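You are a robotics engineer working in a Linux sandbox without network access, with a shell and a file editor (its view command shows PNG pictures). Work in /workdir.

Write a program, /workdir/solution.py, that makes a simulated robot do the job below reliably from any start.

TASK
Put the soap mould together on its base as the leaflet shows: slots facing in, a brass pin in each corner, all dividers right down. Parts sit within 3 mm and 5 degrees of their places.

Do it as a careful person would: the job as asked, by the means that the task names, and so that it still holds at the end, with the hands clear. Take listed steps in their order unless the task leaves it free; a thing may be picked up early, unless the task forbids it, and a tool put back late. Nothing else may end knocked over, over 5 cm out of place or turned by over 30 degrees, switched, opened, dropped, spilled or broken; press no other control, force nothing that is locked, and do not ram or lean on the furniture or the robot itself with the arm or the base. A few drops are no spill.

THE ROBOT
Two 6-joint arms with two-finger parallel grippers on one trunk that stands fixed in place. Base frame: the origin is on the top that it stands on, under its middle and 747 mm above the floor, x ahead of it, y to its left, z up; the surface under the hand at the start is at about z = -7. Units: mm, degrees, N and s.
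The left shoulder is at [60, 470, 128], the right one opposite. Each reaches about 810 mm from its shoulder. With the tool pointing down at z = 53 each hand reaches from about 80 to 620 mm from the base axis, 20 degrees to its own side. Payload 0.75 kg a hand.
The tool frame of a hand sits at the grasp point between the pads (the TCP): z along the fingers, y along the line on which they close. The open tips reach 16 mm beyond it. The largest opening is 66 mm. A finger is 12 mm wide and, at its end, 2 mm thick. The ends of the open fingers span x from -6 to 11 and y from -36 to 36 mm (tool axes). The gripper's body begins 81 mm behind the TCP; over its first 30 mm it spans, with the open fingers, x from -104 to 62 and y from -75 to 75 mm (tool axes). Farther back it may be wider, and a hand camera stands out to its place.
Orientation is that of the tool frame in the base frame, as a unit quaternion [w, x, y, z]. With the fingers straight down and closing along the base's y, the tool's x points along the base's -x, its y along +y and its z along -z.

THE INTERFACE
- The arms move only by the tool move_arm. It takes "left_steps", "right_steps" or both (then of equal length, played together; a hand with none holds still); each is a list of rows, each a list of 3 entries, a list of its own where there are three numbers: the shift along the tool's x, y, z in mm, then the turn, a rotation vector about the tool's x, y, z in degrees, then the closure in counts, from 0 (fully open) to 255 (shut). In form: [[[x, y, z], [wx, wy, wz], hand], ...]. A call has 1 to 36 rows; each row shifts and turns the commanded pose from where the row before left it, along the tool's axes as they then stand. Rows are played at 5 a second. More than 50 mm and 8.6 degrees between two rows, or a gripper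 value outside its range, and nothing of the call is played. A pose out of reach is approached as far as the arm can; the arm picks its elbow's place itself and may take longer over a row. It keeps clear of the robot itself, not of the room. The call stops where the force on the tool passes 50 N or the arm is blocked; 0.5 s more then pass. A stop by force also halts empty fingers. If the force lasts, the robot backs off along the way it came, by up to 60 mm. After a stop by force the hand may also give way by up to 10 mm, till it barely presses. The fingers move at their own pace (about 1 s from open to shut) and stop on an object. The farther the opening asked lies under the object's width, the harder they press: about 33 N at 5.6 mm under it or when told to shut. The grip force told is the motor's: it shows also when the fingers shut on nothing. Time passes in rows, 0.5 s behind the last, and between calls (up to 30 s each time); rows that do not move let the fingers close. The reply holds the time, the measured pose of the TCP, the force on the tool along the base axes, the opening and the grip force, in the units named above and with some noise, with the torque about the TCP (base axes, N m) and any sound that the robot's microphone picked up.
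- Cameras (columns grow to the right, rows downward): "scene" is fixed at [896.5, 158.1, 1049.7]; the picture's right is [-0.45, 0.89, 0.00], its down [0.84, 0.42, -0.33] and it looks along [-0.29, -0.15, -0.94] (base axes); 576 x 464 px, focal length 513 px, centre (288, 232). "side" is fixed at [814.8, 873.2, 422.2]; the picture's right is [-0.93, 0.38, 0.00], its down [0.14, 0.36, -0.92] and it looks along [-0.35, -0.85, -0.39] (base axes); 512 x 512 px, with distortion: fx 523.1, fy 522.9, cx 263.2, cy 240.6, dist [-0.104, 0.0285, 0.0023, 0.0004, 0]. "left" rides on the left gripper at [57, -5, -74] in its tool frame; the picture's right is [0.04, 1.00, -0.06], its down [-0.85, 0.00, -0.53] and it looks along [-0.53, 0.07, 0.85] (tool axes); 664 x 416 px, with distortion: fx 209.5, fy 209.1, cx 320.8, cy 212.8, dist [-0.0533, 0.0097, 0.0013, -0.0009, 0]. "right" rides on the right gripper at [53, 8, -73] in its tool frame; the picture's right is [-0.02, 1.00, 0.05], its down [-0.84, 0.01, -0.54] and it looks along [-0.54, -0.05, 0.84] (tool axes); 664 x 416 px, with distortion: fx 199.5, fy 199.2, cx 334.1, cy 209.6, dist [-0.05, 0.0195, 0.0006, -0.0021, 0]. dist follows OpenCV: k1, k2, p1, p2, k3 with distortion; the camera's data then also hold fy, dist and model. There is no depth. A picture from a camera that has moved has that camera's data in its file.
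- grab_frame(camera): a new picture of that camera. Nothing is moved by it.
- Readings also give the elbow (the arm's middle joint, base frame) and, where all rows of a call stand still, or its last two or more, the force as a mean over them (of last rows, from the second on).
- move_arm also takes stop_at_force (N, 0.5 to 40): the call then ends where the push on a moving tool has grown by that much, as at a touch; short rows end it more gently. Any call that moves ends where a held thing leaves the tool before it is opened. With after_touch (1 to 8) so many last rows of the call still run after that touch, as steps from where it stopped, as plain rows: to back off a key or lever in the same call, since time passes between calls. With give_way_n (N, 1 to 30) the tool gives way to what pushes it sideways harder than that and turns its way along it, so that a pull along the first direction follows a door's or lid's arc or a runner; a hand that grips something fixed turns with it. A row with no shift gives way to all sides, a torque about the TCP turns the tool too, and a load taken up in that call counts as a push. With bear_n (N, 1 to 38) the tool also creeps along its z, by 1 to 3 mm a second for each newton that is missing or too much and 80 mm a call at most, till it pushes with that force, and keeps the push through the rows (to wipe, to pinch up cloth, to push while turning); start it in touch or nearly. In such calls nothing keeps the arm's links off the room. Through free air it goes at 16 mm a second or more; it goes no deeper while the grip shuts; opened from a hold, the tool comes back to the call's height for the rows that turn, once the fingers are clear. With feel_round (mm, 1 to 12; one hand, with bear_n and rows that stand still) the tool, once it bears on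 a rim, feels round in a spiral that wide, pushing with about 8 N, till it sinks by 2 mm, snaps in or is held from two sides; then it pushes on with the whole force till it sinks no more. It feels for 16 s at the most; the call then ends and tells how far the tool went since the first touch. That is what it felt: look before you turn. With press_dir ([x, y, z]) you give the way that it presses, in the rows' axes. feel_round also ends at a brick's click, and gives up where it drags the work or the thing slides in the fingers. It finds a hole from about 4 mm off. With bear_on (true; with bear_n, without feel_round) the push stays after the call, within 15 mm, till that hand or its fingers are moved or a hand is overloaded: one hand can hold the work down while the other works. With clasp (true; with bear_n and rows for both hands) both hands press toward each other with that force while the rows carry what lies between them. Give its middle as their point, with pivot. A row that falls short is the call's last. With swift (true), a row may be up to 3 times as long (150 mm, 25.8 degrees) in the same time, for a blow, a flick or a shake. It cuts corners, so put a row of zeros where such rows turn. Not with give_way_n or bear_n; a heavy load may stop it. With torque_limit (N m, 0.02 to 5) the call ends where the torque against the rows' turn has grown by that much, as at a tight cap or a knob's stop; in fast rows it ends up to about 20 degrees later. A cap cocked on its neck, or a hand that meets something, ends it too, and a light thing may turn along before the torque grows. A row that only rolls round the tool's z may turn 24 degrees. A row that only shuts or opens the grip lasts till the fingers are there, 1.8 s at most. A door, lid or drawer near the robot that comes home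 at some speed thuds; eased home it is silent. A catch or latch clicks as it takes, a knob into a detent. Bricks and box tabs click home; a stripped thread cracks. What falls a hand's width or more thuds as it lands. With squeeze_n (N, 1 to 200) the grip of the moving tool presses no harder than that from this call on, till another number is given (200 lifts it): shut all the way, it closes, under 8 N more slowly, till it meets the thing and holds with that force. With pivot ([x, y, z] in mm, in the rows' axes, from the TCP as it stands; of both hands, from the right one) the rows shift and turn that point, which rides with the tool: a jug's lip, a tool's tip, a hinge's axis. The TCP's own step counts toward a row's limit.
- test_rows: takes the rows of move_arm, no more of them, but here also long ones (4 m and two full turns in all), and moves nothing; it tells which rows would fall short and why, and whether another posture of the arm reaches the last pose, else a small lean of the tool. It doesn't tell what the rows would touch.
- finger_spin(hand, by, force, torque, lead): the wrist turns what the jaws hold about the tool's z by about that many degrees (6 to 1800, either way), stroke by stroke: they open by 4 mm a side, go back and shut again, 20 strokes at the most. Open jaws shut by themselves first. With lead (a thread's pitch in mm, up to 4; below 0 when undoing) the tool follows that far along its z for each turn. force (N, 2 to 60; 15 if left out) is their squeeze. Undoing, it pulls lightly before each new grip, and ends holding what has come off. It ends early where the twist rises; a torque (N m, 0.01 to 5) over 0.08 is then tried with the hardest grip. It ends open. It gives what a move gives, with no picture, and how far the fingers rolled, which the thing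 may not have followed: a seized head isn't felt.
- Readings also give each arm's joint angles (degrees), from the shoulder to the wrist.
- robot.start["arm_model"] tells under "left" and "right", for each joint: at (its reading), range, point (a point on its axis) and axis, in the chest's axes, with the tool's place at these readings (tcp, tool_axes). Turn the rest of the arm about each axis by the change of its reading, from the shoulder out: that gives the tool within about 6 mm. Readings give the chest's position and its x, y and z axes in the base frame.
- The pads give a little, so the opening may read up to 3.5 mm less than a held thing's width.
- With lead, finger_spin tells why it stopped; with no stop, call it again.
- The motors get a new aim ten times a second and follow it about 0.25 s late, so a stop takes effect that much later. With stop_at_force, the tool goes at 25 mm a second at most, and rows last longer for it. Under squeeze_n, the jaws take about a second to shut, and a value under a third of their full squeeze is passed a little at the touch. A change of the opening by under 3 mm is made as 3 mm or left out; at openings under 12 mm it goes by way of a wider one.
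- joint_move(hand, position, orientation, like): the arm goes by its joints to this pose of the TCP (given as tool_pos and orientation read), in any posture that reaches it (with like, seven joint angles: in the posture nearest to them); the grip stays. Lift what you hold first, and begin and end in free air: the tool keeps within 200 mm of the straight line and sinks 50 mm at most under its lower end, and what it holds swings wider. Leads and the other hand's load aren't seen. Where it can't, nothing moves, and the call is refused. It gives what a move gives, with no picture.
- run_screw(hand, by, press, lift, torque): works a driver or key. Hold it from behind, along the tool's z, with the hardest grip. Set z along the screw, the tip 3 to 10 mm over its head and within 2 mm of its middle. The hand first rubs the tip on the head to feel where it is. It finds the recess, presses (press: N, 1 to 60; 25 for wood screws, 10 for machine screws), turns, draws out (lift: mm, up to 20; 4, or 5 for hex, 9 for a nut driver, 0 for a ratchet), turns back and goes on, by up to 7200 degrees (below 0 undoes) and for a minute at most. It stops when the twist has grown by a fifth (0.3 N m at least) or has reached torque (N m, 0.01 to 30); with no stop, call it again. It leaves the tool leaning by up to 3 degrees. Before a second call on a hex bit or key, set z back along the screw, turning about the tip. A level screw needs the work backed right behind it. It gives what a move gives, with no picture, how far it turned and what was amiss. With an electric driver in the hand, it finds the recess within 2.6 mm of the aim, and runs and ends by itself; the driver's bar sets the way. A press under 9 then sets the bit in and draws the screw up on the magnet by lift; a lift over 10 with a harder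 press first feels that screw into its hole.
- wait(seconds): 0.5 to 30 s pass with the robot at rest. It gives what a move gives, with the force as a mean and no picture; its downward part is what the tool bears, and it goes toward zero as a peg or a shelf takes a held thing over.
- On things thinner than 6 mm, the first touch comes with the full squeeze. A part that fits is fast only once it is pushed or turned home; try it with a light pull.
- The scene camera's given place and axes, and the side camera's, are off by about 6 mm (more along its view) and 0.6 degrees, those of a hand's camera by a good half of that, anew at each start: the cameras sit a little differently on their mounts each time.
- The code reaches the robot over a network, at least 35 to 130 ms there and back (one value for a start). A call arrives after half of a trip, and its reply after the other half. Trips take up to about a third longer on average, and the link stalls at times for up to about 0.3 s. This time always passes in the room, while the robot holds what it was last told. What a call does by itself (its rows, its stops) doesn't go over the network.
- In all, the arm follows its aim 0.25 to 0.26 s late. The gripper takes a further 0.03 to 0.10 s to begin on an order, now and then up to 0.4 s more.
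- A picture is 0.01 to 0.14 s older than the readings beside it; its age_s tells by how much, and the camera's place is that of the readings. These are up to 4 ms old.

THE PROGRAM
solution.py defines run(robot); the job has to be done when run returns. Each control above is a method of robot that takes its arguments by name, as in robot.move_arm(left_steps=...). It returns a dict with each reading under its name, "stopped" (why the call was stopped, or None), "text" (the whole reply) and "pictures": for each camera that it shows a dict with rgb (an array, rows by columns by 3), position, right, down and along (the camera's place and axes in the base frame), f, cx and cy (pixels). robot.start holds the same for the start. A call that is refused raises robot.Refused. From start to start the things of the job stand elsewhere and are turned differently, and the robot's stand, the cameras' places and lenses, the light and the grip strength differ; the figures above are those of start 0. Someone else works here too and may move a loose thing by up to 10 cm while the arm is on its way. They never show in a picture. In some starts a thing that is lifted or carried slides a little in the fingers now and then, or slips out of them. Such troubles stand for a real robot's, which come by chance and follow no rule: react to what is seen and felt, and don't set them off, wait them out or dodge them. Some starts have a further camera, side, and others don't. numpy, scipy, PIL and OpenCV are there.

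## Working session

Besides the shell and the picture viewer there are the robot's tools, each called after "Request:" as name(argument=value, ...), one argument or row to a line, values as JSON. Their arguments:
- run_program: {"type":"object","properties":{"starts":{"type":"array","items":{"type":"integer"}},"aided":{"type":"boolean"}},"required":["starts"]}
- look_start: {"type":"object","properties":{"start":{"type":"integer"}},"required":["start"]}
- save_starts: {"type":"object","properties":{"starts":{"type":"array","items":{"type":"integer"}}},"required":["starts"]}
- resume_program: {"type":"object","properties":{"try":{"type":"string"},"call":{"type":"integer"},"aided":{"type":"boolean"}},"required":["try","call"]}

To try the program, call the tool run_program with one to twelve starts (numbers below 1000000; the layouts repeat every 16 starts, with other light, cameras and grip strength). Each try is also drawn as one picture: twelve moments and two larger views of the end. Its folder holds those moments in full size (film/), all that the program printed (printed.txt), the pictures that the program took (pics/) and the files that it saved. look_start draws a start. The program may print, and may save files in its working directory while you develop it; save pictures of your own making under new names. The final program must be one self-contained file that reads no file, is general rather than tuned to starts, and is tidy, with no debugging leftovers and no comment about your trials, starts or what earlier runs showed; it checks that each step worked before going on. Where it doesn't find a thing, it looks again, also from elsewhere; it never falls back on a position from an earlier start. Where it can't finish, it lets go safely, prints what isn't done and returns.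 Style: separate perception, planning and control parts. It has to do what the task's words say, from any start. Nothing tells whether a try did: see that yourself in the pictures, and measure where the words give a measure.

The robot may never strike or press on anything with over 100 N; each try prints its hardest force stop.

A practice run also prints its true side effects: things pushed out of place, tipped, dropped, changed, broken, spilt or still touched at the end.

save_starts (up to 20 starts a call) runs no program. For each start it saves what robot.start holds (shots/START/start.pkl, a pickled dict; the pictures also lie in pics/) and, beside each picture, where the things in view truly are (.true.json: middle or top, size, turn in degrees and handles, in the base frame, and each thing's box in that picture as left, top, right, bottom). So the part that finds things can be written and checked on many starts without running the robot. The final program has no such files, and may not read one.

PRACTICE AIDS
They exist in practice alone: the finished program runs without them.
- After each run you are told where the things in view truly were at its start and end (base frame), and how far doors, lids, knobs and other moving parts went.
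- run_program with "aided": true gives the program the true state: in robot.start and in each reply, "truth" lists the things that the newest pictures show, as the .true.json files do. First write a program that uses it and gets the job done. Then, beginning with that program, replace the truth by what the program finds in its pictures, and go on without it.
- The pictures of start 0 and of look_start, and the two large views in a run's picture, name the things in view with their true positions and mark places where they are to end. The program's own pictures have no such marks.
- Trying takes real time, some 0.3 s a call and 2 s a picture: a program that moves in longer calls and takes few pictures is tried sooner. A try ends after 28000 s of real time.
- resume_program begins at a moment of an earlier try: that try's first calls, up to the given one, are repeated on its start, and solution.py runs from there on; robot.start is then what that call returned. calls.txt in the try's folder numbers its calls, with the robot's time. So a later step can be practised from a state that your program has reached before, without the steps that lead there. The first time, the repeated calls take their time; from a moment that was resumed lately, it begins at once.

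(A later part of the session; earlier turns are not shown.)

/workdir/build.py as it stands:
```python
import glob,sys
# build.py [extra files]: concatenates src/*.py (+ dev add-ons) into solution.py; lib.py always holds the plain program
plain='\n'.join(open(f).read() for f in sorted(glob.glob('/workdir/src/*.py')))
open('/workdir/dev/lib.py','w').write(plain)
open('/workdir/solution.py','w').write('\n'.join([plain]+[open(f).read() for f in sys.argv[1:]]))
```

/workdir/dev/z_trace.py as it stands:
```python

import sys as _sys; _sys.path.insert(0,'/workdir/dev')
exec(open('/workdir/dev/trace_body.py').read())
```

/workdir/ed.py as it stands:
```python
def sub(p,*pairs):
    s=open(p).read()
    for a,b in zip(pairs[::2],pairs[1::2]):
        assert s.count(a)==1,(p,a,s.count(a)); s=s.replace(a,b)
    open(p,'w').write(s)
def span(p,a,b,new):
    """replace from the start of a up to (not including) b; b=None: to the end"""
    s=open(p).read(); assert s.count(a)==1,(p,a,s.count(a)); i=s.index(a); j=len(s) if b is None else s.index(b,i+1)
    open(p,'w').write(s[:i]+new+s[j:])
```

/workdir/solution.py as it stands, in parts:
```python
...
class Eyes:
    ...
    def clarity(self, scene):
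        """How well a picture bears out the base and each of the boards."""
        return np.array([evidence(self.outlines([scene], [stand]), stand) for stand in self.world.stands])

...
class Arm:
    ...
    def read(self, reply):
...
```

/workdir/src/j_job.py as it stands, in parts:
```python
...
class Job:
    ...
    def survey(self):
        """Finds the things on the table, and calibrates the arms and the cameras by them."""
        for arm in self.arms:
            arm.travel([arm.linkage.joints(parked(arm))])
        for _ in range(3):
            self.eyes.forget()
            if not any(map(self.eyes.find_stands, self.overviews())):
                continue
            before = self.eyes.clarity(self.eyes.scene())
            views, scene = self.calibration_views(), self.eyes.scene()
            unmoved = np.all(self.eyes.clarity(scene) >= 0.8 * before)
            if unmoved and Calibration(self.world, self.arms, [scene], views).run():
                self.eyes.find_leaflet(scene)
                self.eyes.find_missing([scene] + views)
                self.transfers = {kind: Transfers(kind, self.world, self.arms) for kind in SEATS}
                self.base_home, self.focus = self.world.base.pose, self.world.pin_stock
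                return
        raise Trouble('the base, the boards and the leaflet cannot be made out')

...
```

```bash
cd /workdir; cat src/h_control.py src/h_control2.py src/i_skills.py
```

```text
# ======================================================================================================
# Control
# ======================================================================================================


class Arm:
    """One arm, steered joint by joint so that the joints' sag and friction can be made up for."""

    FRICTION = np.array([0.15, 0.51, 0.18, 0.14, 0.17, 0.2])
    STIFFNESS = np.array([2.0, 2.6, 4.5, 1.0, 2.4, 1.0]) * 1000

    def __init__(self, robot, side):
        self.robot, self.side = robot, side
        self.outward = 1 if side == 'left' else -1
        self.linkage = Linkage(np.add(robot.start['chest position'], (60, 470 * self.outward, 0.2)))
        self.root = Node('correction by sight', np.eye(4))
        self.tool = Node('hand', np.eye(4), parent=self.root)
        self.offsets, self.opening = np.zeros(6), FULL_OPENING
        self.load = self.grasp = None
        self.read(robot.start)
        self.given_mount = self.mount = inverse(self.tool.pose) @ camera_pose(robot.start['pictures'][side])
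        self.drift, self.way = np.zeros(6), np.zeros(6)
        self.command = self.aim(self.reading, 0)
        self.long_moves = 0

    @property
    def joints(self):
        return self.reading + self.offsets

    def aim(self, reading, way):
        """The command under which the joints, turning this way, come to rest at a reading."""
        frames = self.linkage.frames(reading)
        upper, fore, hand = np.diff([frames[k][:3, 3] @ frames[0][:3, 0] for k in (0, 2, 3, 5)]) / 1000
        lever = np.cross(frames[5][:3, 3] - frames[3][:3, 3], -UP) / 1000
        sag = np.array([0, 3.8 * upper + 2.8 * fore + 0.3 * hand, 1.5 * fore + 0.9 * hand,
                        1.8 * lever @ frames[3][:3, 2], 0.65 * lever @ frames[4][:3, 1], 0])
        return reading + self.drift - sag + way * (self.FRICTION + 0.4 * np.abs(sag))

    def read(self, reply):
        rotation = Rotation.from_quat(np.roll(reply[f'{self.side}_orientation'], -1)).as_matrix()
        pose = frame(rotation, reply[f'{self.side}_tool_pos'])
        told = np.delete(reply[f'{self.side}_joint angles'], 2) * np.where([1, 0, 0, 1, 0, 1], -self.outward, 1)
        rough = self.linkage.tool(told)
        miss = np.r_[pose[:3, 3] - rough[:3, 3], to_twist(pose @ inverse(rough))[3:]]
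        system = np.vstack([self.linkage.jacobian(told), 1.5 * np.eye(6)])
        self.reading = told + np.linalg.lstsq(system, np.r_[miss, np.zeros(6)], rcond=None)[0]
        self.width = reply[f'{self.side}_width']
        self.tool.local, self.tool.shape = self.linkage.tool(self.joints), hand_shape(round(self.width))

    def calibrate(self, offsets, mount):
        self.offsets, self.mount = offsets, mount
        self.tool.local = self.linkage.tool(self.joints)

    def posture(self, poses):
        return self.linkage.joints(inverse(self.root.pose) @ poses)

    def play(self, commands, **options):
        """Sends joint commands as rows of tool steps."""
        closure = round(255 * (1 - self.opening / FULL_OPENING))
        rows = []
        for start, end in itertools.pairwise([self.command, *commands]):
            for count in itertools.count(2):
                poses = self.linkage.tool(np.linspace(start, end, count))
                steps = to_twist(inverse(poses[:-1]) @ poses[1:])
                if length(steps[:, :3]).max() < 49 and length(steps[:, 3:]).max() < 8.4:
                    break
            rows += [[step[:3], step[3:], closure] for step in steps.tolist()]
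        self.command = commands[-1]
        for first in range(0, len(rows), 36):
            try:
                reply = self.robot.move_arm(**{f'{self.side}_steps': rows[first:first + 36]}, **options)
                self.read(reply)
                stopped = reply['stopped']
            except self.robot.Refused as refusal:
                stopped = refusal
            if stopped:
                self.command, self.long_moves = self.aim(self.reading, 0), 0
                raise Trouble(f'the {self.side} arm stopped: {stopped}')

    def follow(self, path, learning=0.35):
        """Runs along joint angles, one set a row, and learns from where the joints end up."""
        commands, driven, reached = [self.command], np.zeros(6, bool), self.reading
        for target in np.asarray(path) - self.offsets:
            going = np.abs(target - reached) > 0.02
            way = np.where(going, np.sign(target - reached), self.way)
            if len(commands) == 1 and (way != self.way).any():
                commands.append(np.where(way != self.way, self.aim(reached, 0.7 * way), self.command))
            self.way, driven, reached = way, driven | going, np.where(going, target, reached)
            commands.append(np.where(going, self.aim(target, way), commands[-1]))
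        self.play(commands[1:])
        self.drift = self.drift + learning * driven * (self.command - self.aim(self.reading, self.way))

    def travel(self, corners):
        """A long move through joint postures. The drift of the command is reckoned out afterwards."""
        path, self.root.pose = [], np.eye(4)
        for start, end in itertools.pairwise([self.joints, *corners]):
            step = to_twist(inverse(self.linkage.tool(start)) @ self.linkage.tool(end))
            rows = max(length(step[:3]) / 32, length(step[3:]) / 6.5, np.abs(end - start).max() / 7.5)
            path += list(np.linspace(start, end, int(rows + 1.95))[1:])
        if path:
            before = path[-2] if len(path) > 1 else self.joints
            self.follow(path[:-1] + [before + share * (path[-1] - before) for share in (0.6, 0.9, 1)], 0)
        if len(path) > 3:
            self.drift = np.zeros(6)
            surprise = self.command - self.aim(self.reading, self.way)
            self.long_moves = 1 if np.abs(surprise[[0, 1, 2, 4]]).max() > 0.9 else self.long_moves + 1
            self.command = self.command - surprise / min(self.long_moves, 8)
            self.drift = 0.4 * (self.command - self.aim(self.reading, self.way))

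    def slide(self, pose, pace=10.0, free=True):
        """A straight move of so many mm a row, ending gently."""
        step = to_twist(inverse(self.tool.pose) @ pose)
        rows = int(max(length(step[:3]), 3 * length(step[3:])) / pace) + 1
        shares = np.r_[np.arange(1, rows), rows - 0.25, rows] / rows
        path = self.posture(between(self.tool.pose, pose, shares))
        if np.abs(np.diff([self.joints, *path], axis=0)).max() > 25 or path[:, 2].min() < JOINT_RANGE[2, 0] - 12:
            raise Trouble(f'the {self.side} arm cannot go straight there')
        self.follow(path, 0.35 * free)

    def rise(self, height):
        """Goes straight up, as far as the arm's reach allows."""
        poses = shift(z=np.arange(height, 0, -5)) @ self.tool.pose
        path = self.posture(poses)
        fine = (np.abs(path - self.joints).max(1) < 50) & (path[:, 2] > JOINT_RANGE[2, 0] - 6)
        if fine.any():
            self.slide(poses[fine][0], 8, False)

    def haul(self, poses):
        """Pulls something heavy along a path, making up for the lag that it causes."""
        drift, path = self.drift, self.posture(poses)
        self.follow(np.vstack([np.linspace(a, b, 4)[1:] for a, b in itertools.pairwise([self.joints, *path])]), 0.7)
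        if 3 < self.miss(poses[-1]) < 30:
            self.follow(path[[-1, -1]], 0)
        self.drift = drift
        self.relax()

    def miss(self, pose):
        step = to_twist(inverse(self.tool.pose) @ pose)
        return max(length(step[:3]), 2 * length(step[3:]))

    def settle(self, pose, tolerance=0.9):
        """Goes to a pose in free air and corrects until it is there."""
        for _ in range(4):
            if self.miss(pose) < tolerance:
                break
            self.slide(pose)

    def press(self, forces):
        """Bears on what the tool touches with one force after the other, a row each. The last one stays."""
        torques = np.degrees(np.asarray(forces, float) @ self.linkage.jacobian(self.joints)[:3])
        self.play([self.aim(self.reading, np.clip(8 * twist, -1, 1)) + twist for twist in torques / self.STIFFNESS])

    def relax(self):
        self.way = np.zeros(6)
        self.play([self.aim(self.reading, 0)])

    def grip(self, opening, squeeze=200):
        rows = 2 + int(abs(opening - self.width) / 13)
        self.opening = opening
        self.play([self.command] * rows, squeeze_n=squeeze)

    def holds(self, width):
        return max(width - 3.5, 0.3 * width) < self.width < width + 3

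    def take(self, part, grasp):
        """Shuts the fingers on a part, which centres it between the pads."""
        self.grip(0)
        if not self.holds(grasp.widths):
            self.grip(opening_for(max(grasp.widths, self.width), 8))
            raise Trouble(f'the {part.kind} is not between the fingers')
        part.ride_on(self.tool)
        part.local = from_twist(to_twist(part.local @ grasp.poses) * (1, 0, 1, 0, 1, 0)) @ inverse(grasp.poses)
        self.load, self.grasp = part, grasp

    def check_load(self):
        if not self.holds(self.grasp.widths):
            raise Trouble(f'the {self.load.kind} has slipped out')

    def let_go(self, slack=8):
        if self.load is not None and self.load.parent is self.tool:
            self.load.ride_on(None)
        self.load = self.grasp = None
        self.grip(opening_for(self.width + 1, slack))

# Half the length of what has to fit between two guides, and how far the part is slid to and fro to get it in.
CLOSE_FIT = {SHORT_WALL: (65.6, 2.1), LONG_DIVIDER: (116.2, 0.5), CROSS_DIVIDER: (69.4, 0.8)}
OUTWARD = {LONG_WALL: 1.6, SHORT_WALL: 1.6}
FEELING = np.array([(0, 0), (0, 0), (0, 1.4), (0, -1.4), (1.4, 0), (-1.4, 0), (0, 0), (1.6, 1.6), (-1.6, -1.6),
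                    (-1.6, 1.6), (1.6, -1.6)])
ROCKING = np.array([(0, 0), (0, -1), (1, 0), (0, 1), (-1, 0), (0, -1), (0, 1), (0, 0)])


def rocking_push(force, axes):
    """Forces that bear down while they sway to all sides, and end in a light push."""
    forces = np.c_[ROCKING * (1.5 + force / 5), [-force] * (len(ROCKING) - 1) + [-3]]
    return np.repeat(forces, 2, 0) @ axes[:3, :3].T


class Insertion:
    """Takes one held part into its seat: lined up by sight, and lowered by feel."""

    def __init__(self, arm, seat, watch):
        self.arm, self.seat, self.watch = arm, seat, watch
        self.part, self.height = arm.load, ENTRY[seat.kind] * seat.world.scale
        self.bias = np.zeros(2)

    @property
    def level(self):
        return self.seat.relative(self.part)[2, 3]

    def goal(self, offset):
        """The part's pose at an offset from its seat. Near the mouth it goes by the guides."""
        middle = self.seat.mating_pose() if offset[2, 3] > self.height - 15 else self.seat.pose
        return middle @ shift(y=-OUTWARD.get(self.seat.kind, 0) * np.clip(offset[2, 3] / 3, 0.3, 1)) @ offset

    def tool(self, offset):
        return self.goal(offset) @ inverse(self.part.local)

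    def stray(self, offset):
        """Where the two ends of the part's foot are, seen from where they should be."""
        feet = self.seat.ends * (1, 0, 0)
        return apply(inverse(self.goal(offset)) @ self.part.pose, feet) - feet

    def is_at(self, offset, tolerance):
        return length(self.stray(offset) * (1, 1, 0.35)).max() < tolerance

    def look(self, arrived=False):
        self.arm.check_load()
        self.watch(in_seat(self.part) if self.level < self.height / 3 else in_grip(self.arm, 1.3), arrived)

    def line_up(self, offset):
        self.bias = np.zeros(2)
        for _ in range(4):
            for _ in range(4):
                if not self.is_at(offset, 0.8):
                    self.arm.slide(self.tool(offset), 6)
            self.look()
            if self.is_at(offset, 1.2):
                break

    def step(self, offset, pace=2.5):
        """A short move that may end in touch, aimed off by how the last ones strayed."""
        self.arm.slide(self.tool(shift(*self.bias) @ offset), pace, False)
        self.bias = 0.7 * self.bias - 0.55 * self.stray(offset).mean(0)[:2].clip(-2, 2)

    def lower(self, aside, bottom, patience):
        """Goes down in short steps; tells whether the part kept up to within so many mm."""
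        for level in np.linspace(self.level, bottom, max(0, int((self.level - bottom) / 6)) + 2)[1:]:
            self.step(shift(*aside, level), 4)
            if self.level > level + patience:
                return False
        return True

    def enter(self, aside, end):
        """One try at getting the part into its seat, a close fit with one end first; tells whether it is in."""
        x, y = aside
        if self.seat.kind in CLOSE_FIT:
            half, sway = CLOSE_FIT[self.seat.kind]
            tilt = turn('y', end * np.degrees(3.2 / half))
            back, x = x / 2 - sway * end, x / 2 + sway * end
            self.line_up(shift(back, y, self.height + 7) @ tilt)
            self.step(shift(back, y, self.height) @ tilt)
            for _ in range(2):
                if not self.is_at(shift(x, y, self.height) @ tilt, 1.0):
                    self.step(shift(x, y, self.height) @ tilt)
        else:
            self.line_up(shift(x, y, self.height + 4))
        self.step(shift(x, y, self.height - 4))
        depth = max(self.height - 13, -2)
        if not self.lower(aside / 2, depth, 5):
            return False
        self.look()
        return self.seat.misfit(self.part).above < max(depth + 6.5, 3.5)

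    def astray(self):
        """How far the worse end of a divider is to one side of its slot."""
        return max(self.stray(shift(z=self.level))[:, 1], key=abs) * (self.seat.kind in DIVIDERS)

    def ease(self, count):
        """Draws a caught part up a little. A divider is also swept across, for an end beside its slot to find it."""
        side = -np.sign(self.astray()) if count % 2 or abs(self.astray()) > 2 else (-1) ** (count // 2)
        sweep = side * (2 + count) * (self.seat.kind in DIVIDERS)
        self.arm.slide(self.tool(shift(0, sweep, self.level + 7 + count)), 3, False)
        self.bias = np.zeros(2)
        self.step(shift(z=self.level))
        self.look()

    def sink(self):
        """Takes an entered part right down; tells whether it went."""
        for count, aside in enumerate(FEELING[:7] * (self.seat.kind not in DIVIDERS)):
            if count:
                self.ease(count)
            if self.level > self.height - 3:
                return False
            if self.lower(aside, -3, 4.5 + count) or (self.level < 6 and abs(self.astray()) < 1.6 + count / 4):
                break
        else:
            return False
        for force in (4, 9, 16):
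            self.arm.press(rocking_push(force, self.seat.pose))
            self.look()
            if self.seat.misfit(self.part).above < 1 + force / 16:
                return True
        return self.seat.misfit(self.part).above < (2.5 if self.seat.kind in WALLS else 7)

    def run(self):
        self.look(True)
        for count, aside in enumerate(FEELING):
            if self.enter(aside, (-1) ** count) and self.sink():
                return
            self.arm.rise(max(self.height + 8 - self.level, 3))
            self.look()
        raise Trouble(f'the {self.part.kind} does not go in')

class Hands:
    """What the two arms can do together."""

    def __init__(self, world, arms, eyes):
        self.world, self.arms, self.eyes = world, arms, eyes

    def other(self, arm):
        return self.arms[1 - self.arms.index(arm)]

    def terrain(self):
        return surroundings(self.world, *[arm.load for arm in self.arms])

    def route(self, arm, goal, terrain=None):
        other = self.other(arm)
        return route(arm, goal, terrain or self.terrain(), loaded_balls(other, other.joints))

    def go(self, arm, goal, terrain=None):
        arm.travel(self.route(arm, goal, terrain)[0])
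        if arm.load is not None:
            arm.check_load()

    def park(self, arm, terrain=None):
        goal = arm.linkage.tool(raised(arm, arm.linkage.joints(parked(arm)), self.world.table + 110))
        if arm.miss(goal) > 40:
            self.go(arm, goal, terrain)

    def neighbours(self, part):
        near = [body for body in self.world.of_kind(*SLABS) if length(body.centre - part.centre) < 150]
        return [body for body in self.world.stands + near if body is not part]

    def pick(self, arm, part, grasp):
        def look(spread, arrived=False):
            seen, _ = self.eyes.watch([arm], self.neighbours(part), at_rest(part, spread), arrived=arrived)
            part.confirm(seen, 0.3 if arrived else 0.2)

        def over(height):
            tool = part.pose @ grasp.poses
            return move(height * unit(UP - tool[2, 1] * tool[:3, 1])) @ tool

        self.park(self.other(arm))
        arm.opening = opening_for(grasp.widths, 30)
        self.go(arm, shift(z=35) @ over(0))
        look(2.5, True)
        part.failed_picks.append(over(0))
        arm.opening = opening_for(grasp.widths, SLACK[part.kind])
        arm.settle(over(18 if part.kind == PIN else 26))
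        look(1)
        arm.settle(over(15 if part.kind == PIN else 24))
        tips = apply(over(0), fingertip_shape(round(arm.opening)).corners)
        grounded = surroundings(self.world, part).headroom(tips, 0) < 2
        arm.slide(over(-1.2 * grounded), 6, False)
        if arm.miss(over(0)) > 1.5 and not grounded:
            arm.slide(over(0), 6, False)
        if arm.miss(over(0)) > 6:
            raise Trouble(f'something is in the way of the {part.kind}')
        arm.take(part, grasp)
        arm.rise(60)
        arm.check_load()
        part.failed_picks.pop()
        self.eyes.watch([arm], [part], in_grip(arm))

    def hand_over(self, giver, taker, meeting, grasp):
        part = giver.load

        def look(arrived=False):
            giver.check_load()
            part.confirm(self.eyes.watch([giver, taker], [part], in_grip(giver, 1.5), arrived=arrived)[0], 0.15)

        self.park(taker)
        self.go(giver, meeting @ inverse(part.local))
        taker.opening = opening_for(grasp.widths, 22)
        self.go(taker, part.pose @ backed_off(grasp.poses))
        look(True)
        taker.settle(part.pose @ backed_off(grasp.poses, 28), 1.5)
        look()
        taker.settle(part.pose @ grasp.poses, 1.2)
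        giver.check_load()
        held = inverse(part.local)
        taker.take(part, grasp)
        giver.let_go(18)
        giver.slide(giver.tool.pose @ inverse(held) @ backed_off(held), 12)
        self.park(giver)
        self.eyes.watch([taker], [part], in_grip(taker))

    def post_watcher(self, worker, seat):
        """Brings the free hand to where it sees the work; gives the hands that can look."""
        watcher, terrain = self.other(worker), self.terrain()
        watcher.opening = FULL_OPENING
        for tool in lookouts(watcher, worker, seat, terrain)[:12]:
            corners, room = self.route(watcher, tool, terrain)
            if room > 20:
                watcher.travel(corners)
                return [worker, watcher]
        return [worker]

    def watch_mould(self, arms, seat, subject, arrived=False):
        mould = [body for body in self.world.mould if body is not subject.node]
        others = [in_place(guide) for guide in seat.guides] + [on_table(self.world.base, 0.6, 0.2)]
        seen, anchored = self.eyes.watch(arms, mould, subject, others, arrived)
        self.world.base.confirm(anchored, 0.4 if arrived else 0.3)
        subject.node.confirm(seen, 0.15)

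    def insert(self, arm, seat):
        """Takes a held part right down into its seat while the other hand watches, and lets go."""
        part, onlookers = arm.load, []
        insertion = Insertion(arm, seat, partial(self.watch_mould, onlookers, seat))
        self.park(self.other(arm))
        self.go(arm, insertion.tool(shift(z=insertion.height + 14)))
        onlookers += self.post_watcher(arm, seat)
        insertion.run()
        arm.let_go()
        arm.rise(40)
        self.watch_mould(onlookers, seat, in_seat(part))
        if seat.occupant is part:
            part.ride_on(self.world.base)
        self.park(self.other(arm))

    def push_down(self, arm, seat, touch):
        """Presses a seated part home with the shut fingers."""
        part = seat.occupant
        self.park(self.other(arm))
        arm.opening = 0
        self.go(arm, shift(z=25) @ part.pose @ touch)
        self.watch_mould([arm], seat, in_seat(part), True)
        arm.settle(shift(z=7) @ part.pose @ touch)
        arm.slide(shift(z=-3 - seat.misfit(part).above) @ part.pose @ touch, 2.5, False)
        arm.press(np.outer([4, 8, 12, 15, 15, 15, 8, 2], -UP))
        part.pose = shift(z=min(0, (arm.tool.pose - part.pose @ touch)[2, 3])) @ part.pose
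        arm.rise(40)

    def put_down(self, arm, pose):
        part = arm.load
        self.go(arm, shift(z=30) @ pose @ inverse(part.local))
        self.eyes.watch([arm], self.world.stands, in_grip(arm), arrived=True)
        arm.settle(shift(z=6) @ pose @ inverse(part.local))
        arm.slide(shift(z=-2) @ pose @ inverse(part.local), 2, False)
        arm.relax()
        arm.let_go(14)
        part.pose = shift(z=pose[2, 3] - part.pose[2, 3]) @ part.pose
        arm.rise(45)
        part.confirm(self.eyes.watch([arm], self.world.stands, on_table(part, 1.5, 1, 0.5))[0], 0.35)

    def drag_base(self, arm, grasp, poses):
        base = self.world.base
        steps = inverse(base.pose) @ poses

        def look(shift_spread, turn_spread):
            base.confirm(self.eyes.watch([arm], self.world.stands, on_table(base, shift_spread, turn_spread))[0], 0.27)

        self.park(self.other(arm))
        arm.opening = 22 * self.world.scale
        self.go(arm, shift(z=30) @ base.pose @ grasp)
        look(3, 1)
        arm.settle(shift(z=11) @ base.pose @ grasp)
        arm.slide(shift(z=-2) @ base.pose @ grasp, 4, False)
        arm.grip(0)
        if arm.holds(10 * self.world.scale):
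            held = inverse(base.pose) @ arm.tool.pose
            arm.haul(base.pose @ steps @ held)
            base.pose = base.pose @ steps[-1]
            base.pose = move((arm.tool.pose - base.pose @ held)[:3, 3] * (1, 1, 0)) @ base.pose
        arm.let_go(10)
        arm.rise(70)
        look(7, 4)
```

```bash
cd /workdir; python - <<'E'
from ed import *
sub('src/j_job.py',"unmoved = np.all(self.eyes.clarity(scene) >= 0.8 * before)","unmoved = np.allclose(self.eyes.clarity(scene), before, rtol=0.2, atol=0.02)")
E
python build.py dev/z_trace.py; python -c "import ast;ast.parse(open('solution.py').read())"
```

```text
(no output)
```

Request:
run_program(
  starts=[19,24,27,29],
)

```text
start 19: the program ran to its end; ended at 1353 s after 730 calls; force stops 0; side effects: none; picture: runs/021_start19/film.png
truly, at the start (base frame, mm): soap mould base middle [499.0, 31.0, 10.0], turned 158.0 degrees; long mould wall middle [496.0, -335.0, 24.0], turned -5.0 degrees; short mould wall middle [507.0, -200.0, 24.0], turned -5.0 degrees; long mould wall middle [500.0, -290.0, 24.0], turned -5.0 degrees; short mould wall middle [511.0, -154.0, 24.0], turned -5.0 degrees; long divider middle [504.0, -245.0, 22.0], turned -5.0 degrees; cross divider middle [331.0, 296.0, 31.0], turned 120.0 degrees; brass corner pin middle [581.0, 270.0, -3.0], turned 52.0 degrees; cross divider middle [370.0, 313.0, 31.0], turned 100.0 degrees; brass corner pin middle [513.0, 316.0, 36.0], turned 82.0 degrees; cross divider middle [411.0, 320.0, 31.0], turned -80.0 degrees; brass corner pin middle [505.0, 362.0, 36.0], turned 100.0 degrees; cross divider middle [441.0, 319.0, 31.0], turned -78.0 degrees; brass corner pin middle [496.0, 407.0, 36.0], turned 46.0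 degrees; soap mould leaflet middle [178.0, -103.0, 124.0], turned 94.0 degrees; divider board middle [421.0, 322.0, 10.0], turned 100.0 degrees
truly, at the end (base frame, mm): soap mould base middle [462.0, 45.0, 10.0], turned 159.0 degrees; long mould wall middle [437.0, -20.0, 44.0], turned -21.0 degrees; short mould wall middle [356.0, 86.0, 44.0], turned -111.0 degrees; long mould wall middle [488.0, 110.0, 44.0], turned 159.0 degrees; short mould wall middle [569.0, 4.0, 44.0], turned 69.0 degrees; long divider middle [463.0, 45.0, 47.0], turned 159.0 degrees; cross divider middle [443.0, 53.0, 55.0], turned 69.0 degrees; brass corner pin middle [544.0, -61.0, 47.0], turned -144.0 degrees; cross divider middle [522.0, 22.0, 55.0], turned 69.0 degrees; brass corner pin middle [594.0, 69.0, 47.0], turned -72.0 degrees; cross divider middle [483.0, 37.0, 55.0], turned 69.0 degrees; brass corner pin middle [381.0, 152.0, 47.0], turned -21.0 degrees; cross divider middle [402.0, 68.0, 55.0], turned -111.0 degrees; brass corner pin middle [331.0, 21.0, 47.0], turned -157.0 degrees; divider board middle [420.0, 322.0, 10.0], turned 100.0 degrees
The mould is assembled.

start 24: the program ran to its end; ended at 2966 s after 2153 calls; force stops 0; side effects: none; picture: runs/021_start24/film.png
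truly, at the start (base frame, mm): soap mould base middle [508.0, 128.0, 16.0], turned 156.0 degrees; long mould wall middle [484.0, -270.0, 30.0], turned -8.0 degrees; short mould wall middle [504.0, -135.0, 30.0], turned -8.0 degrees; long mould wall middle [491.0, -225.0, 30.0], turned -8.0 degrees; short mould wall middle [510.0, -90.0, 30.0], turned -8.0 degrees; long divider middle [497.0, -180.0, 28.0], turned -8.0 degrees; cross divider middle [310.0, 411.0, 37.0], turned -62.0 degrees; brass corner pin middle [558.0, 333.0, 3.0], turned 145.0 degrees; cross divider middle [366.0, 415.0, 37.0], turned -80.0 degrees; brass corner pin middle [494.0, 416.0, 42.0], turned 99.0 degrees; cross divider middle [394.0, 424.0, 37.0], turned -81.0 degrees; brass corner pin middle [489.0, 462.0, 42.0], turned 99.0 degrees; cross divider middle [430.0, 441.0, 37.0], turned -88.0 degrees; brass corner pin middle [483.0, 509.0, 42.0], turned 99.0 degrees; soap mould leaflet middle [173.0, 63.0, 130.0], turned 94.0 degrees; divider board middle [403.0, 425.0, 16.0], turned 99.0 degrees
truly, at the end (base frame, mm): soap mould base middle [487.0, 139.0, 16.0], turned 176.0 degrees; long mould wall middle [512.0, 224.0, 43.0], turned 175.0 degrees; short mould wall middle [504.0, -135.0, 30.0], turned -8.0 degrees; long mould wall middle [485.0, 81.0, 42.0], turned -4.0 degrees; short mould wall middle [237.0, 385.0, 19.0], turned 89.0 degrees; long divider middle [497.0, -180.0, 28.0], turned -8.0 degrees; cross divider middle [310.0, 411.0, 37.0], turned -62.0 degrees; brass corner pin middle [558.0, 333.0, 3.0], turned 145.0 degrees; cross divider middle [366.0, 415.0, 37.0], turned -80.0 degrees; brass corner pin middle [494.0, 416.0, 42.0], turned 99.0 degrees; cross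 divider middle [394.0, 424.0, 37.0], turned -81.0 degrees; brass corner pin middle [489.0, 462.0, 42.0], turned 99.0 degrees; cross divider middle [430.0, 441.0, 37.0], turned -88.0 degrees; brass corner pin middle [483.0, 509.0, 42.0], turned 99.0 degrees; divider board middle [403.0, 425.0, 16.0], turned 99.0 degrees
Giving up: the short wall does not go in.
Not done: a short wall is not in its place; a short wall is not in its place; a pin is not in its place; a pin is not in its place; a pin is not in its place; a pin is not in its place; a long divider is not in its place; a cross divider is not in its place; a cross divider is not in its place; a cross divider is not in its place; a cross divider is not in its place

start 27: the program ran to its end; ended at 1195 s after 559 calls; force stops 0; side effects: none; picture: runs/021_start27/film.png
truly, at the start (base frame, mm): soap mould base middle [495.0, -72.0, 18.0], turned 0.0 degrees; long mould wall middle [506.0, -453.0, 32.0], turned 6.0 degrees; short mould wall middle [491.0, -317.0, 32.0], turned 6.0 degrees; long mould wall middle [501.0, -408.0, 32.0], turned 6.0 degrees; short mould wall middle [487.0, -271.0, 32.0], turned 6.0 degrees; long divider middle [489.0, -376.0, 30.0], turned 6.0 degrees; cross divider middle [442.0, 220.0, 38.0], turned -97.0 degrees; brass corner pin middle [634.0, 98.0, 11.0], turned -48.0 degrees; cross divider middle [485.0, 215.0, 38.0], turned -97.0 degrees; brass corner pin middle [624.0, 176.0, 44.0], turned 83.0 degrees; cross divider middle [527.0, 210.0, 38.0], turned -97.0 degrees; brass corner pin middle [630.0, 221.0, 44.0], turned 158.0 degrees; cross divider middle [550.0, 219.0, 38.0], turned 81.0 degrees; brass corner pin middle [611.0, 282.0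, 31.0], turned -107.0 degrees; soap mould leaflet middle [193.0, -84.0, 131.0], turned 79.0 degrees; divider board middle [537.0, 209.0, 18.0], turned 83.0 degrees
truly, at the end (base frame, mm): soap mould base middle [459.0, -63.0, 18.0], turned -11.0 degrees; long mould wall middle [472.0, 6.0, 52.0], turned 169.0 degrees; short mould wall middle [346.0, -42.0, 52.0], turned -101.0 degrees; long mould wall middle [446.0, -132.0, 52.0], turned -11.0 degrees; short mould wall middle [572.0, -85.0, 52.0], turned 79.0 degrees; long divider middle [489.0, -375.0, 30.0], turned 6.0 degrees; cross divider middle [441.0, 220.0, 38.0], turned -97.0 degrees; brass corner pin middle [634.0, 97.0, 11.0], turned -48.0 degrees; cross divider middle [484.0, 215.0, 38.0], turned -97.0 degrees; brass corner pin middle [333.0, -111.0, 54.0], turned -24.0 degrees; cross divider middle [526.0, 210.0, 38.0], turned -97.0 degrees; brass corner pin middle [359.0, 27.0, 54.0], turned 48.0 degrees; cross divider middle [549.0, 219.0, 38.0], turned 81.0 degrees; brass corner pin middle [586.0, -16.0, 54.0], turned -161.0 degrees; mould wall board middle [496.0, -362.0, 11.0], turned 96.0 degrees
Giving up: no pin can be reached.
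Not done: a pin is not in its place; a long divider is not in its place; a cross divider is not in its place; a cross divider is not in its place; a cross divider is not in its place; a cross divider is not in its place

start 29: the program ran to its end; ended at 1931 s after 1274 calls; force stops 0; side effects: none; picture: runs/021_start29/film.png
truly, at the start (base frame, mm): soap mould base middle [511.0, -71.0, 16.0], turned -23.0 degrees; long mould wall middle [446.0, -449.0, 31.0], turned -8.0 degrees; short mould wall middle [466.0, -302.0, 31.0], turned -8.0 degrees; long mould wall middle [452.0, -400.0, 31.0], turned -8.0 degrees; short mould wall middle [472.0, -253.0, 31.0], turned -7.0 degrees; long divider middle [459.0, -351.0, 29.0], turned -8.0 degrees; cross divider middle [439.0, 230.0, 38.0], turned -84.0 degrees; brass corner pin middle [548.0, 114.0, 8.0], turned -119.0 degrees; cross divider middle [479.0, 227.0, 38.0], turned -91.0 degrees; brass corner pin middle [649.0, 190.0, 44.0], turned 102.0 degrees; cross divider middle [511.0, 227.0, 38.0], turned -89.0 degrees; brass corner pin middle [635.0, 249.0, 44.0], turned 129.0 degrees; cross divider middle [572.0, 225.0, 38.0], turned 111.0 degrees; brass corner pin middle [634.0, 302.0, 44.0], turned 89.0 degrees; soap mould leaflet middle [178.0, 20.0, 128.0], turned 78.0 degrees; mould wall board middle [459.0, -351.0, 9.0], turned 82.0 degrees
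truly, at the end (base frame, mm): soap mould base middle [478.0, -94.0, 16.0], turned -10.0 degrees; long mould wall middle [466.0, -170.0, 53.0], turned -10.0 degrees; short mould wall middle [602.0, -115.0, 53.0], turned 80.0 degrees; long mould wall middle [492.0, -18.0, 53.0], turned 170.0 degrees; short mould wall middle [355.0, -74.0, 53.0], turned -100.0 degrees; long divider middle [479.0, -94.0, 56.0], turned 171.0 degrees; cross divider middle [503.0, -97.0, 65.0], turned -100.0 degrees; brass corner pin middle [589.0, -190.0, 56.0], turned -74.0 degrees; cross divider middle [410.0, -83.0, 65.0], turned -100.0 degrees; brass corner pin middle [342.0, -149.0, 56.0], turned 89.0 degrees; cross divider middle [548.0, -105.0, 65.0], turned -100.0 degrees; brass corner pin middle [614.0, -39.0, 56.0], turned 114.0 degrees; cross divider middle [456.0, -90.0, 65.0], turned 80.0 degrees; brass corner pin middle [368.0, 2.0, 56.0], turned 28.0 degrees; mould wall board middle [459.0, -352.0, 9.0], turned 82.0 degrees
The mould is assembled.
```

```bash
cd /workdir; ls runs/021_start19 | grep -v '^[os][0-9]\|^job'; cat runs/021_start19/printed.txt; for s in 19 24 27 29; do echo == $s; grep -E 'TROUBLE|!!|fit |END|REPAIR|PUSH_DOWN|failed|PUT_DOWN|moved [a-z]' runs/021_start$s/log.txt | cut -c1-330 | uniq -c -f2 | head -50; done
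```

```text
calls.txt
film
film.png
log.txt
pics
printed.txt
solution.py
The mould is assembled.
== 19
      1  717  1306  TROUBLE the pin is not seen where it should be
      1  721  1316    moved ev 0.45 0.96 0.68
      1  730  1353 END cpu 191 lw[0.6 0.4 0.6] lw[0.5 0.2 0.2] sw[0.5 0.3 0.2] sw[0.4 -0.1 0.4] pp[0.3 1.6 0.0] pp[0.6 0.8 0.0] pp[1.0 0.5 0.8] pp[0.8 0.3 0.0] ld[1.4 1.4 0.9] cd[0.9 -0.1 0.8] cd[0.8 0.9 0.5] cd[0.5 0.1 0.5] cd[0.4 1.3 0.6]
== 24
     11  166   389     failed
      1  275   488   TROUBLE the long wall does not go in
      1  280   504    moved ev 0.83 0.81 0.65
      1  358   674    !! left hand out of reach, approached as far as the arm can: row 5 (row 5: joint 5 at its end (1 is at the shoulder); short by 4.0 mm and 1.0 degrees)
      1  371   694     failed
      1  413   762   TROUBLE the short wall is not seen where it should be
      1  418   777    moved base@[493.2 145.4 16.1] ev 0.74 0.91 0.64
     11  444   844     failed
      1  587   989   TROUBLE the short wall does not go in
      1  592  1007    moved ev 0.58 0.91 0.65
     11  619  1068     failed
      1  791  1247   TROUBLE the short wall does not go in
      1  796  1262    moved ev 0.51 0.92 0.65
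     11  820  1318     failed
      1  993  1494   TROUBLE the short wall does not go in
      1  998  1509    moved ev 0.59 0.92 0.65
     11 1023  1570     failed
      1 1189  1742   TROUBLE the short wall does not go in
      1 1194  1758    moved ev 0.57 0.90 0.66
     11 1223  1820     failed
      1 1380  1983   TROUBLE the short wall does not go in
      1 1385  1999    moved ev 0.60 0.92 0.66
     11 1414  2058     failed
      1 1567  2216   TROUBLE the short wall does not go in
      1 1572  2232    moved ev 0.60 0.91 0.66
     11 1595  2288     failed
      1 1756  2450   TROUBLE the short wall does not go in
      1 1761  2466    moved ev 0.57 0.90 0.64
     11 1788  2524     failed
      1 1956  2699   TROUBLE the short wall does not go in
      1 1961  2714    moved ev 0.53 0.91 0.65
     11 1982  2766     failed
      1 2140  2929   TROUBLE the short wall does not go in
      1 2140  2929 PUT_DOWN left [240.0 390.0 -3.7]/90/0
      1 2153  2966 END cpu 324 lw[0.1 0.0 0.2] lw[2.5 0.3 2.8] sw- sw- pp- pp- pp- pp- ld- cd- cd- cd- cd-
== 27
      1  447   810    TROUBLE the pin is not seen where it should be
      1  451   821    moved ev 0.61 0.91 0.63
      1  458   846   TROUBLE no pin can be reached
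      1  463   864    moved ev 0.61 0.92 0.59
      1  472   900   TROUBLE no pin can be reached
      1  477   916    moved ev 0.59 0.91 0.62
      1  483   934   TROUBLE no pin can be reached
      1  488   949    moved ev 0.59 0.92 0.63
      1  494   968   TROUBLE no pin can be reached
      1  499   982    moved ev 0.58 0.91 0.61
      1  505  1002   TROUBLE no pin can be reached
      1  510  1016    moved ev 0.58 0.92 0.61
      1  516  1035   TROUBLE no pin can be reached
      1  521  1049    moved ev 0.58 0.93 0.62
      1  529  1080   TROUBLE no pin can be reached
      1  535  1099    moved ev 0.63 0.92 0.60
      1  543  1130   TROUBLE no pin can be reached
      1  549  1150    moved ev 0.62 0.93 0.60
      1  557  1181   TROUBLE no pin can be reached
      1  559  1194 END cpu 224 lw[0.5 -0.0 0.2] lw[0.4 0.0 0.3] sw[0.0 -0.0 0.0] sw[0.5 0.0 0.3] pp[1.0 -0.8 0.0] pp- pp[0.7 0.2 0.0] pp[0.8 -0.2 0.0] ld- cd- cd- cd- cd-
== 29
      1  211   418    TROUBLE the right arm cannot go straight there
      1  215   433    moved ev 0.66 0.86 0.66
     11  424   781     failed
      1  712  1085   TROUBLE the pin does not go in
      1  718  1104    moved ev 0.72 0.88 0.58
      9  794  1216     failed
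      1 1272  1920   fit lw[0.7 0.8 0.3] lw[0.9 0.2 0.3] sw[0.1 0.4 0.2] sw[0.5 0.1 0.2] pp[0.2 1.3 0.0] pp[0.9 0.5 0.0] pp[0.3 0.0 0.0] pp[1.0 0.0 0.0] ld[0.5 0.7 0.1] cd[0.6 1.0 1.1] cd[1.2 0.7 0.6] cd[1.2 1.2 0.3] cd[1.0 1.2 0.4]
      1 1274  1931 END cpu 233 lw[0.7 0.8 0.3] lw[0.9 0.2 0.3] sw[0.1 0.4 0.2] sw[0.5 0.1 0.2] pp[0.2 1.3 0.0] pp[0.9 0.5 0.0] pp[0.3 0.0 0.0] pp[1.0 0.0 0.0] ld[0.5 0.7 0.1] cd[0.6 1.0 1.1] cd[1.2 0.7 0.6] cd[1.2 1.2 0.3] cd[1.0 1.2 0.4]
```

View /workdir/runs/021_start19/film.png

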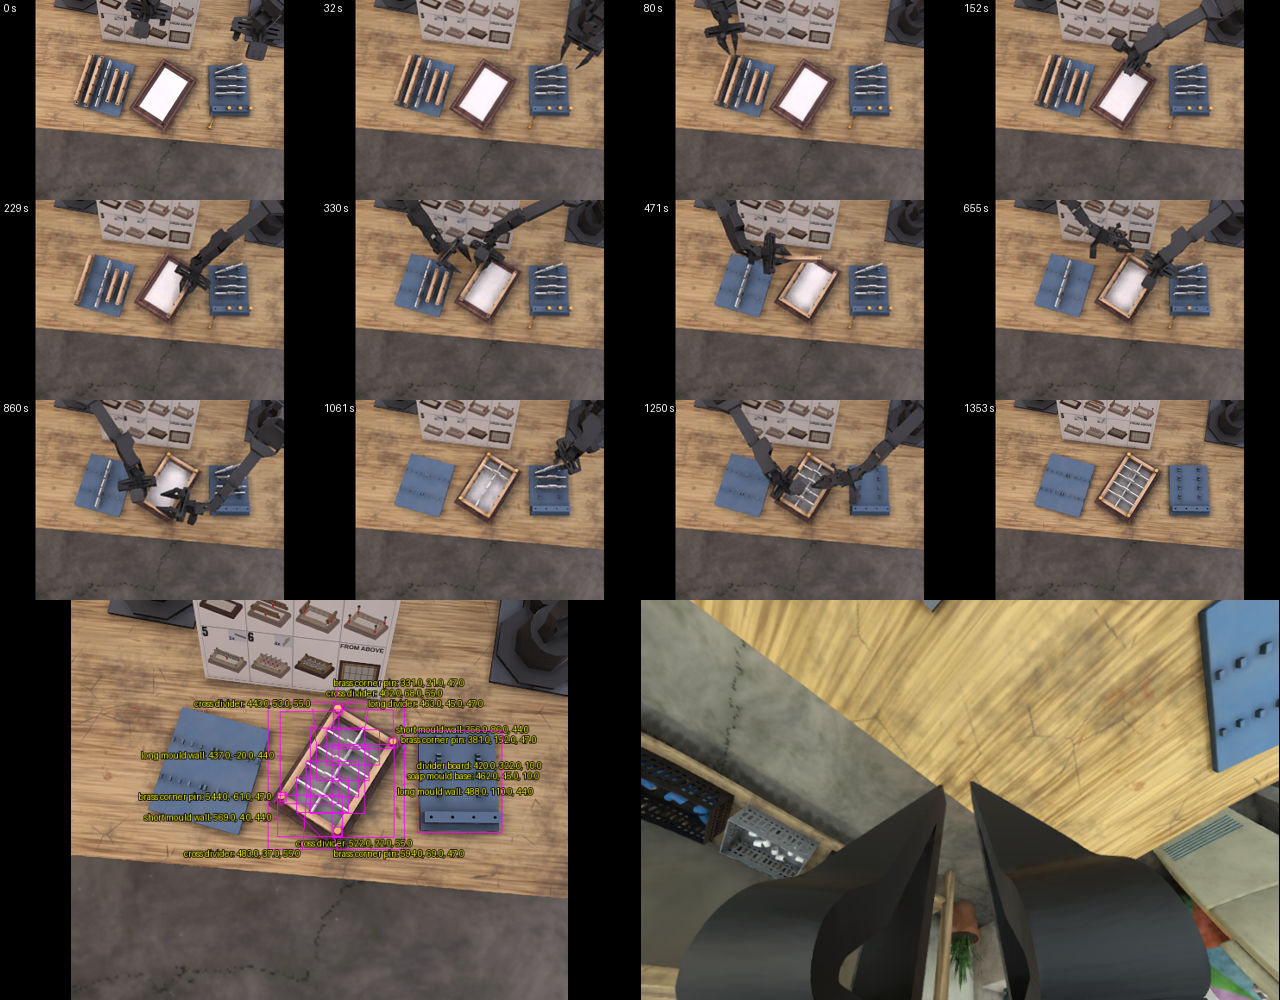

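```bash
cd /workdir
sed -n 1,75p runs/021_start24/log.txt | cut -c1-200
```

```text
   0     0 SURVEY
  48   134  FIND_MISSING 
  48   134  o001 missing []
  48   134   known: bb(515,134,16;0) wb(508,-174,3;0) pb(406,430,16;0) ll(202,64,129;0) lw(503,-219,27;0) lw(497,-264,29;1) sw(514,-129,30;1) sw(520,-84,29;0) ld(509,-174,25;1) cd(369,419,36;0) cd(397
  48   134 MAKE_READY
  48   134  BEST_POSE
  48   134    home [514.6 134.5 27.1]/157/0 target [475.8 144.2 27.1]/178/0 [67.1 17.8]
  48   134  DRAG_BASE left [105.1 -83.5 15.5]/-0/180 [474.5 140.9 27.1]/172/0
  50   168   o002 ev 0.42 0.67 d [-1.0 -0.5 0.0 -0.0 0.0 0.0] r 2
  59   183   o003 ev 0.39 0.63 d [-0.0 -1.1 0.0 -0.0 0.0 -0.7] r 1
  59   183  DRAG_BASE left [-106.4 83.5 17.3]/-0/145 [479.0 147.9 27.1]/176/0
  61   188   o004 ev 0.74 0.81 d [1.1 -0.5 0.0 -0.0 -0.0 0.3] r 1
  73   207   o005 ev 0.68 0.79 d [0.9 1.5 0.0 0.0 -0.0 -0.4] r 1
  73   207   base [479.9 147.2 27.1]/176/0
  73   207 FETCH long wall
  73   207  PICK cost 3.1
  73   207   PICK right long wall@[496.8 -264.3 29.3] g(pad[-42.5 0.0 29.3] z[0.8 0.0 -0.6] x[-0.6 0.0 -0.8] w15.1)
  76   221    o006 ev 0.72 0.62 d [-0.8 -0.7 -1.3 -0.6 -1.3 -0.1] r 5
  78   222    o007 ev 0.59 0.56 d [0.0 -0.2 -0.1 0.0 -0.1 -0.0] r 5
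  83   229    TAKE long wall@[496.0 -265.2 27.9] g(pad[-42.5 0.0 29.3] z[0.8 0.0 -0.6] x[-0.6 0.0 -0.8] w15.1)
  84   231      width 14.40 inhand [-1.7 0.0 -0.6 0.0 -0.1 0.0]
  86   234    o008 ev 0.50 0.62 d [0.3 0.0 -0.1 -0.2 -0.2 0.1] r 5
  86   234 DELIVER right
  86   234  HAND_OVER right left [390.0 0.0 144.6]/100/0 g(pad[0.0 0.0 29.3] z[-0.5 0.0 -0.9] x[-0.9 0.0 0.5] w15.1)
  90   246   o009 ev 0.58 0.67 d [0.6 0.0 0.3 -0.1 0.8 0.1] r 0 0
  93   249   o010 ev 0.65 0.71 d [0.0 -0.0 -0.0 0.1 0.0 -0.0] r 0 0
  95   252   TAKE long wall@[389.1 -0.9 164.8] g(pad[0.0 0.0 29.3] z[-0.5 0.0 -0.9] x[-0.9 0.0 0.5] w15.1)
  96   254     width 14.40 inhand [0.6 0.0 -1.2 0.0 0.1 0.0]
 100   263   o011 ev 0.52 0.62 d [-0.5 0.2 0.1 0.4 -0.1 0.1] r 0
 100   263 DELIVER left
 100   263  INSERT left seat(long wall 0,-74)
 102   274   POST_WATCHER left seat(long wall 0,-74)
 103   280     dist [145, 198] q [-37.1 15.9 103.2 26.2 37.9 128.9]
 105   280   o012 ev 0.75 0.79 d [-0.1 0.0 0.1 -0.0 0.2 0.0] r 1 1 rel [-2.9 -2.4 19.5 0.0 -0.0 0.7]
 105   280   ENTER [0.0 0.0] 1
 106   282    . aim [0.0 -1.6 10.9] err [-0.4 1.7 -0.0 0.2 0.2 -0.2]
 107   284    . aim [0.0 -1.6 10.9] err [2.0 -0.4 -1.1 -0.3 -0.5 -0.2]
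 108   285    . aim [0.0 -1.6 10.9] err [0.6 -0.2 -1.0 -0.1 -0.3 -0.3]
 109   286    . aim [0.0 -1.6 10.9] err [0.6 0.2 -0.8 -0.1 -0.2 -0.1]
 111   286    o013 ev 0.82 0.78 d [-0.0 -0.0 0.1 0.0 -0.1 0.0] r 1 1 rel [0.3 -1.1 10.3 -0.1 -0.2 -0.0]
 112   288    . aim [-0.0 -1.5 2.9] err [-0.6 0.3 0.6 0.4 0.2 0.1]
 113   290    . aim [0.3 -0.7 -2.0] err [-0.8 0.2 2.2 0.3 0.3 0.2]
 115   290    o014 ev 0.84 0.81 d [0.0 0.0 0.1 -0.0 -0.3 -0.0] r 1 1 rel [-0.4 -0.3 0.1 0.3 0.0 0.2]
 115   290   SINK
 116   291    . aim [0.5 -0.6 -3.0] err [-1.2 0.4 3.0 0.1 0.3 -0.0]
 117   295    press -4.00 moved [0.0 -0.2 -0.2]
 119   295    o015 ev 0.84 0.81 d [0.1 0.0 0.1 -0.5 -0.6 0.3] r 1 1 rel [-0.6 -0.1 0.0 -0.3 -0.0 0.1]
 123   300   o016 ev 0.85 0.75 d [0.1 0.0 0.0 -0.1 0.0 -0.0] r 1 1 rel [-0.5 -0.1 0.1 -0.4 0.0 0.1]
 124   307 FETCH long wall
 124   307  PICK cost 3.4
 124   307   PICK right long wall@[503.1 -219.0 26.5] g(pad[0.0 0.0 29.3] z[-0.3 0.0 -0.9] x[-0.9 0.0 0.3] w15.1)
 128   325    o017 ev 0.77 0.88 d [0.3 -0.4 1.3 0.0 -0.6 -0.1] r 2
 130   327    o018 ev 0.78 0.87 d [-0.0 -0.1 0.3 0.1 0.0 -0.0] r 2
 135   334    TAKE long wall@[503.4 -219.4 28.2] g(pad[0.0 0.0 29.3] z[-0.3 0.0 -0.9] x[-0.9 0.0 0.3] w15.1)
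 136   335      width 14.00 inhand [1.1 0.0 0.2 0.0 0.0 0.0]
 138   338    o019 ev 0.44 0.59 d [1.1 0.1 -0.9 0.3 0.6 0.3] r 2
 138   338 DELIVER right
 138   338  HAND_OVER right left [390.0 0.0 144.6]/-100/0 g(pad[-42.5 0.0 29.3] z[0.8 0.0 -0.6] x[-0.6 0.0 -0.8] w15.1)
 142   349   o020 ev 0.54 0.63 d [0.1 -0.0 -0.2 -0.1 0.2 -0.0] r 0 0
 145   351   o021 ev 0.53 0.64 d [-0.0 0.0 0.0 -0.2 -0.0 -0.1] r 0 0
 146   353   TAKE long wall@[392.9 1.5 165.3] g(pad[-42.5 0.0 29.3] z[0.8 0.0 -0.6] x[-0.6 0.0 -0.8] w15.1)
 147   355     width 14.00 inhand [-0.9 0.0 -1.5 0.0 0.0 0.0]
 151   364   o022 ev 0.37 0.46 d [-1.1 -0.0 -1.0 0.1 -1.2 -0.1] r 0
 151   364 DELIVER left
 151   364  INSERT left seat(long wall 0,74)
 152   372   POST_WATCHER left seat(long wall 0,74)
 153   378     dist [152, 203] q [-60.3 25.5 96.5 61.7 45.1 -97.2]
 155   378   o023 ev 0.54 0.83 d [0.6 -0.1 0.6 0.6 0.8 -0.5] r 3 2 rel [-4.1 -6.0 18.0 -1.0 0.5 0.1]
 155   378   ENTER [0.0 0.0] 1
 156   380    . aim [0.0 -1.6 10.9] err [-0.0 0.4 -0.8 -0.1 0.2 0.1]
 158   380    o024 ev 0.55 0.87 d [0.2 0.1 0.2 -0.4 0.2 0.4] r 2 3 rel [0.2 0.4 9.7 0.4 0.3 -0.2]
 159   382    . aim [0.0 -1.6 10.9] err [0.1 1.2 -1.4 0.1 0.2 -0.0]
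 160   383    . aim [0.0 -1.6 10.9] err [0.1 1.2 -1.4 0.1 0.2 -0.0]
 161   384    . aim [0.0 -1.6 10.9] err [0.3 -0.2 -0.4 -0.0 0.1 -0.0]
 163   384    o025 ev 0.58 0.90 d [-0.1 0.0 -0.1 -0.0 -0.1 0.0] r 2 3 rel [0.2 -1.7 10.7 -0.1 -0.0 -0.2]
```

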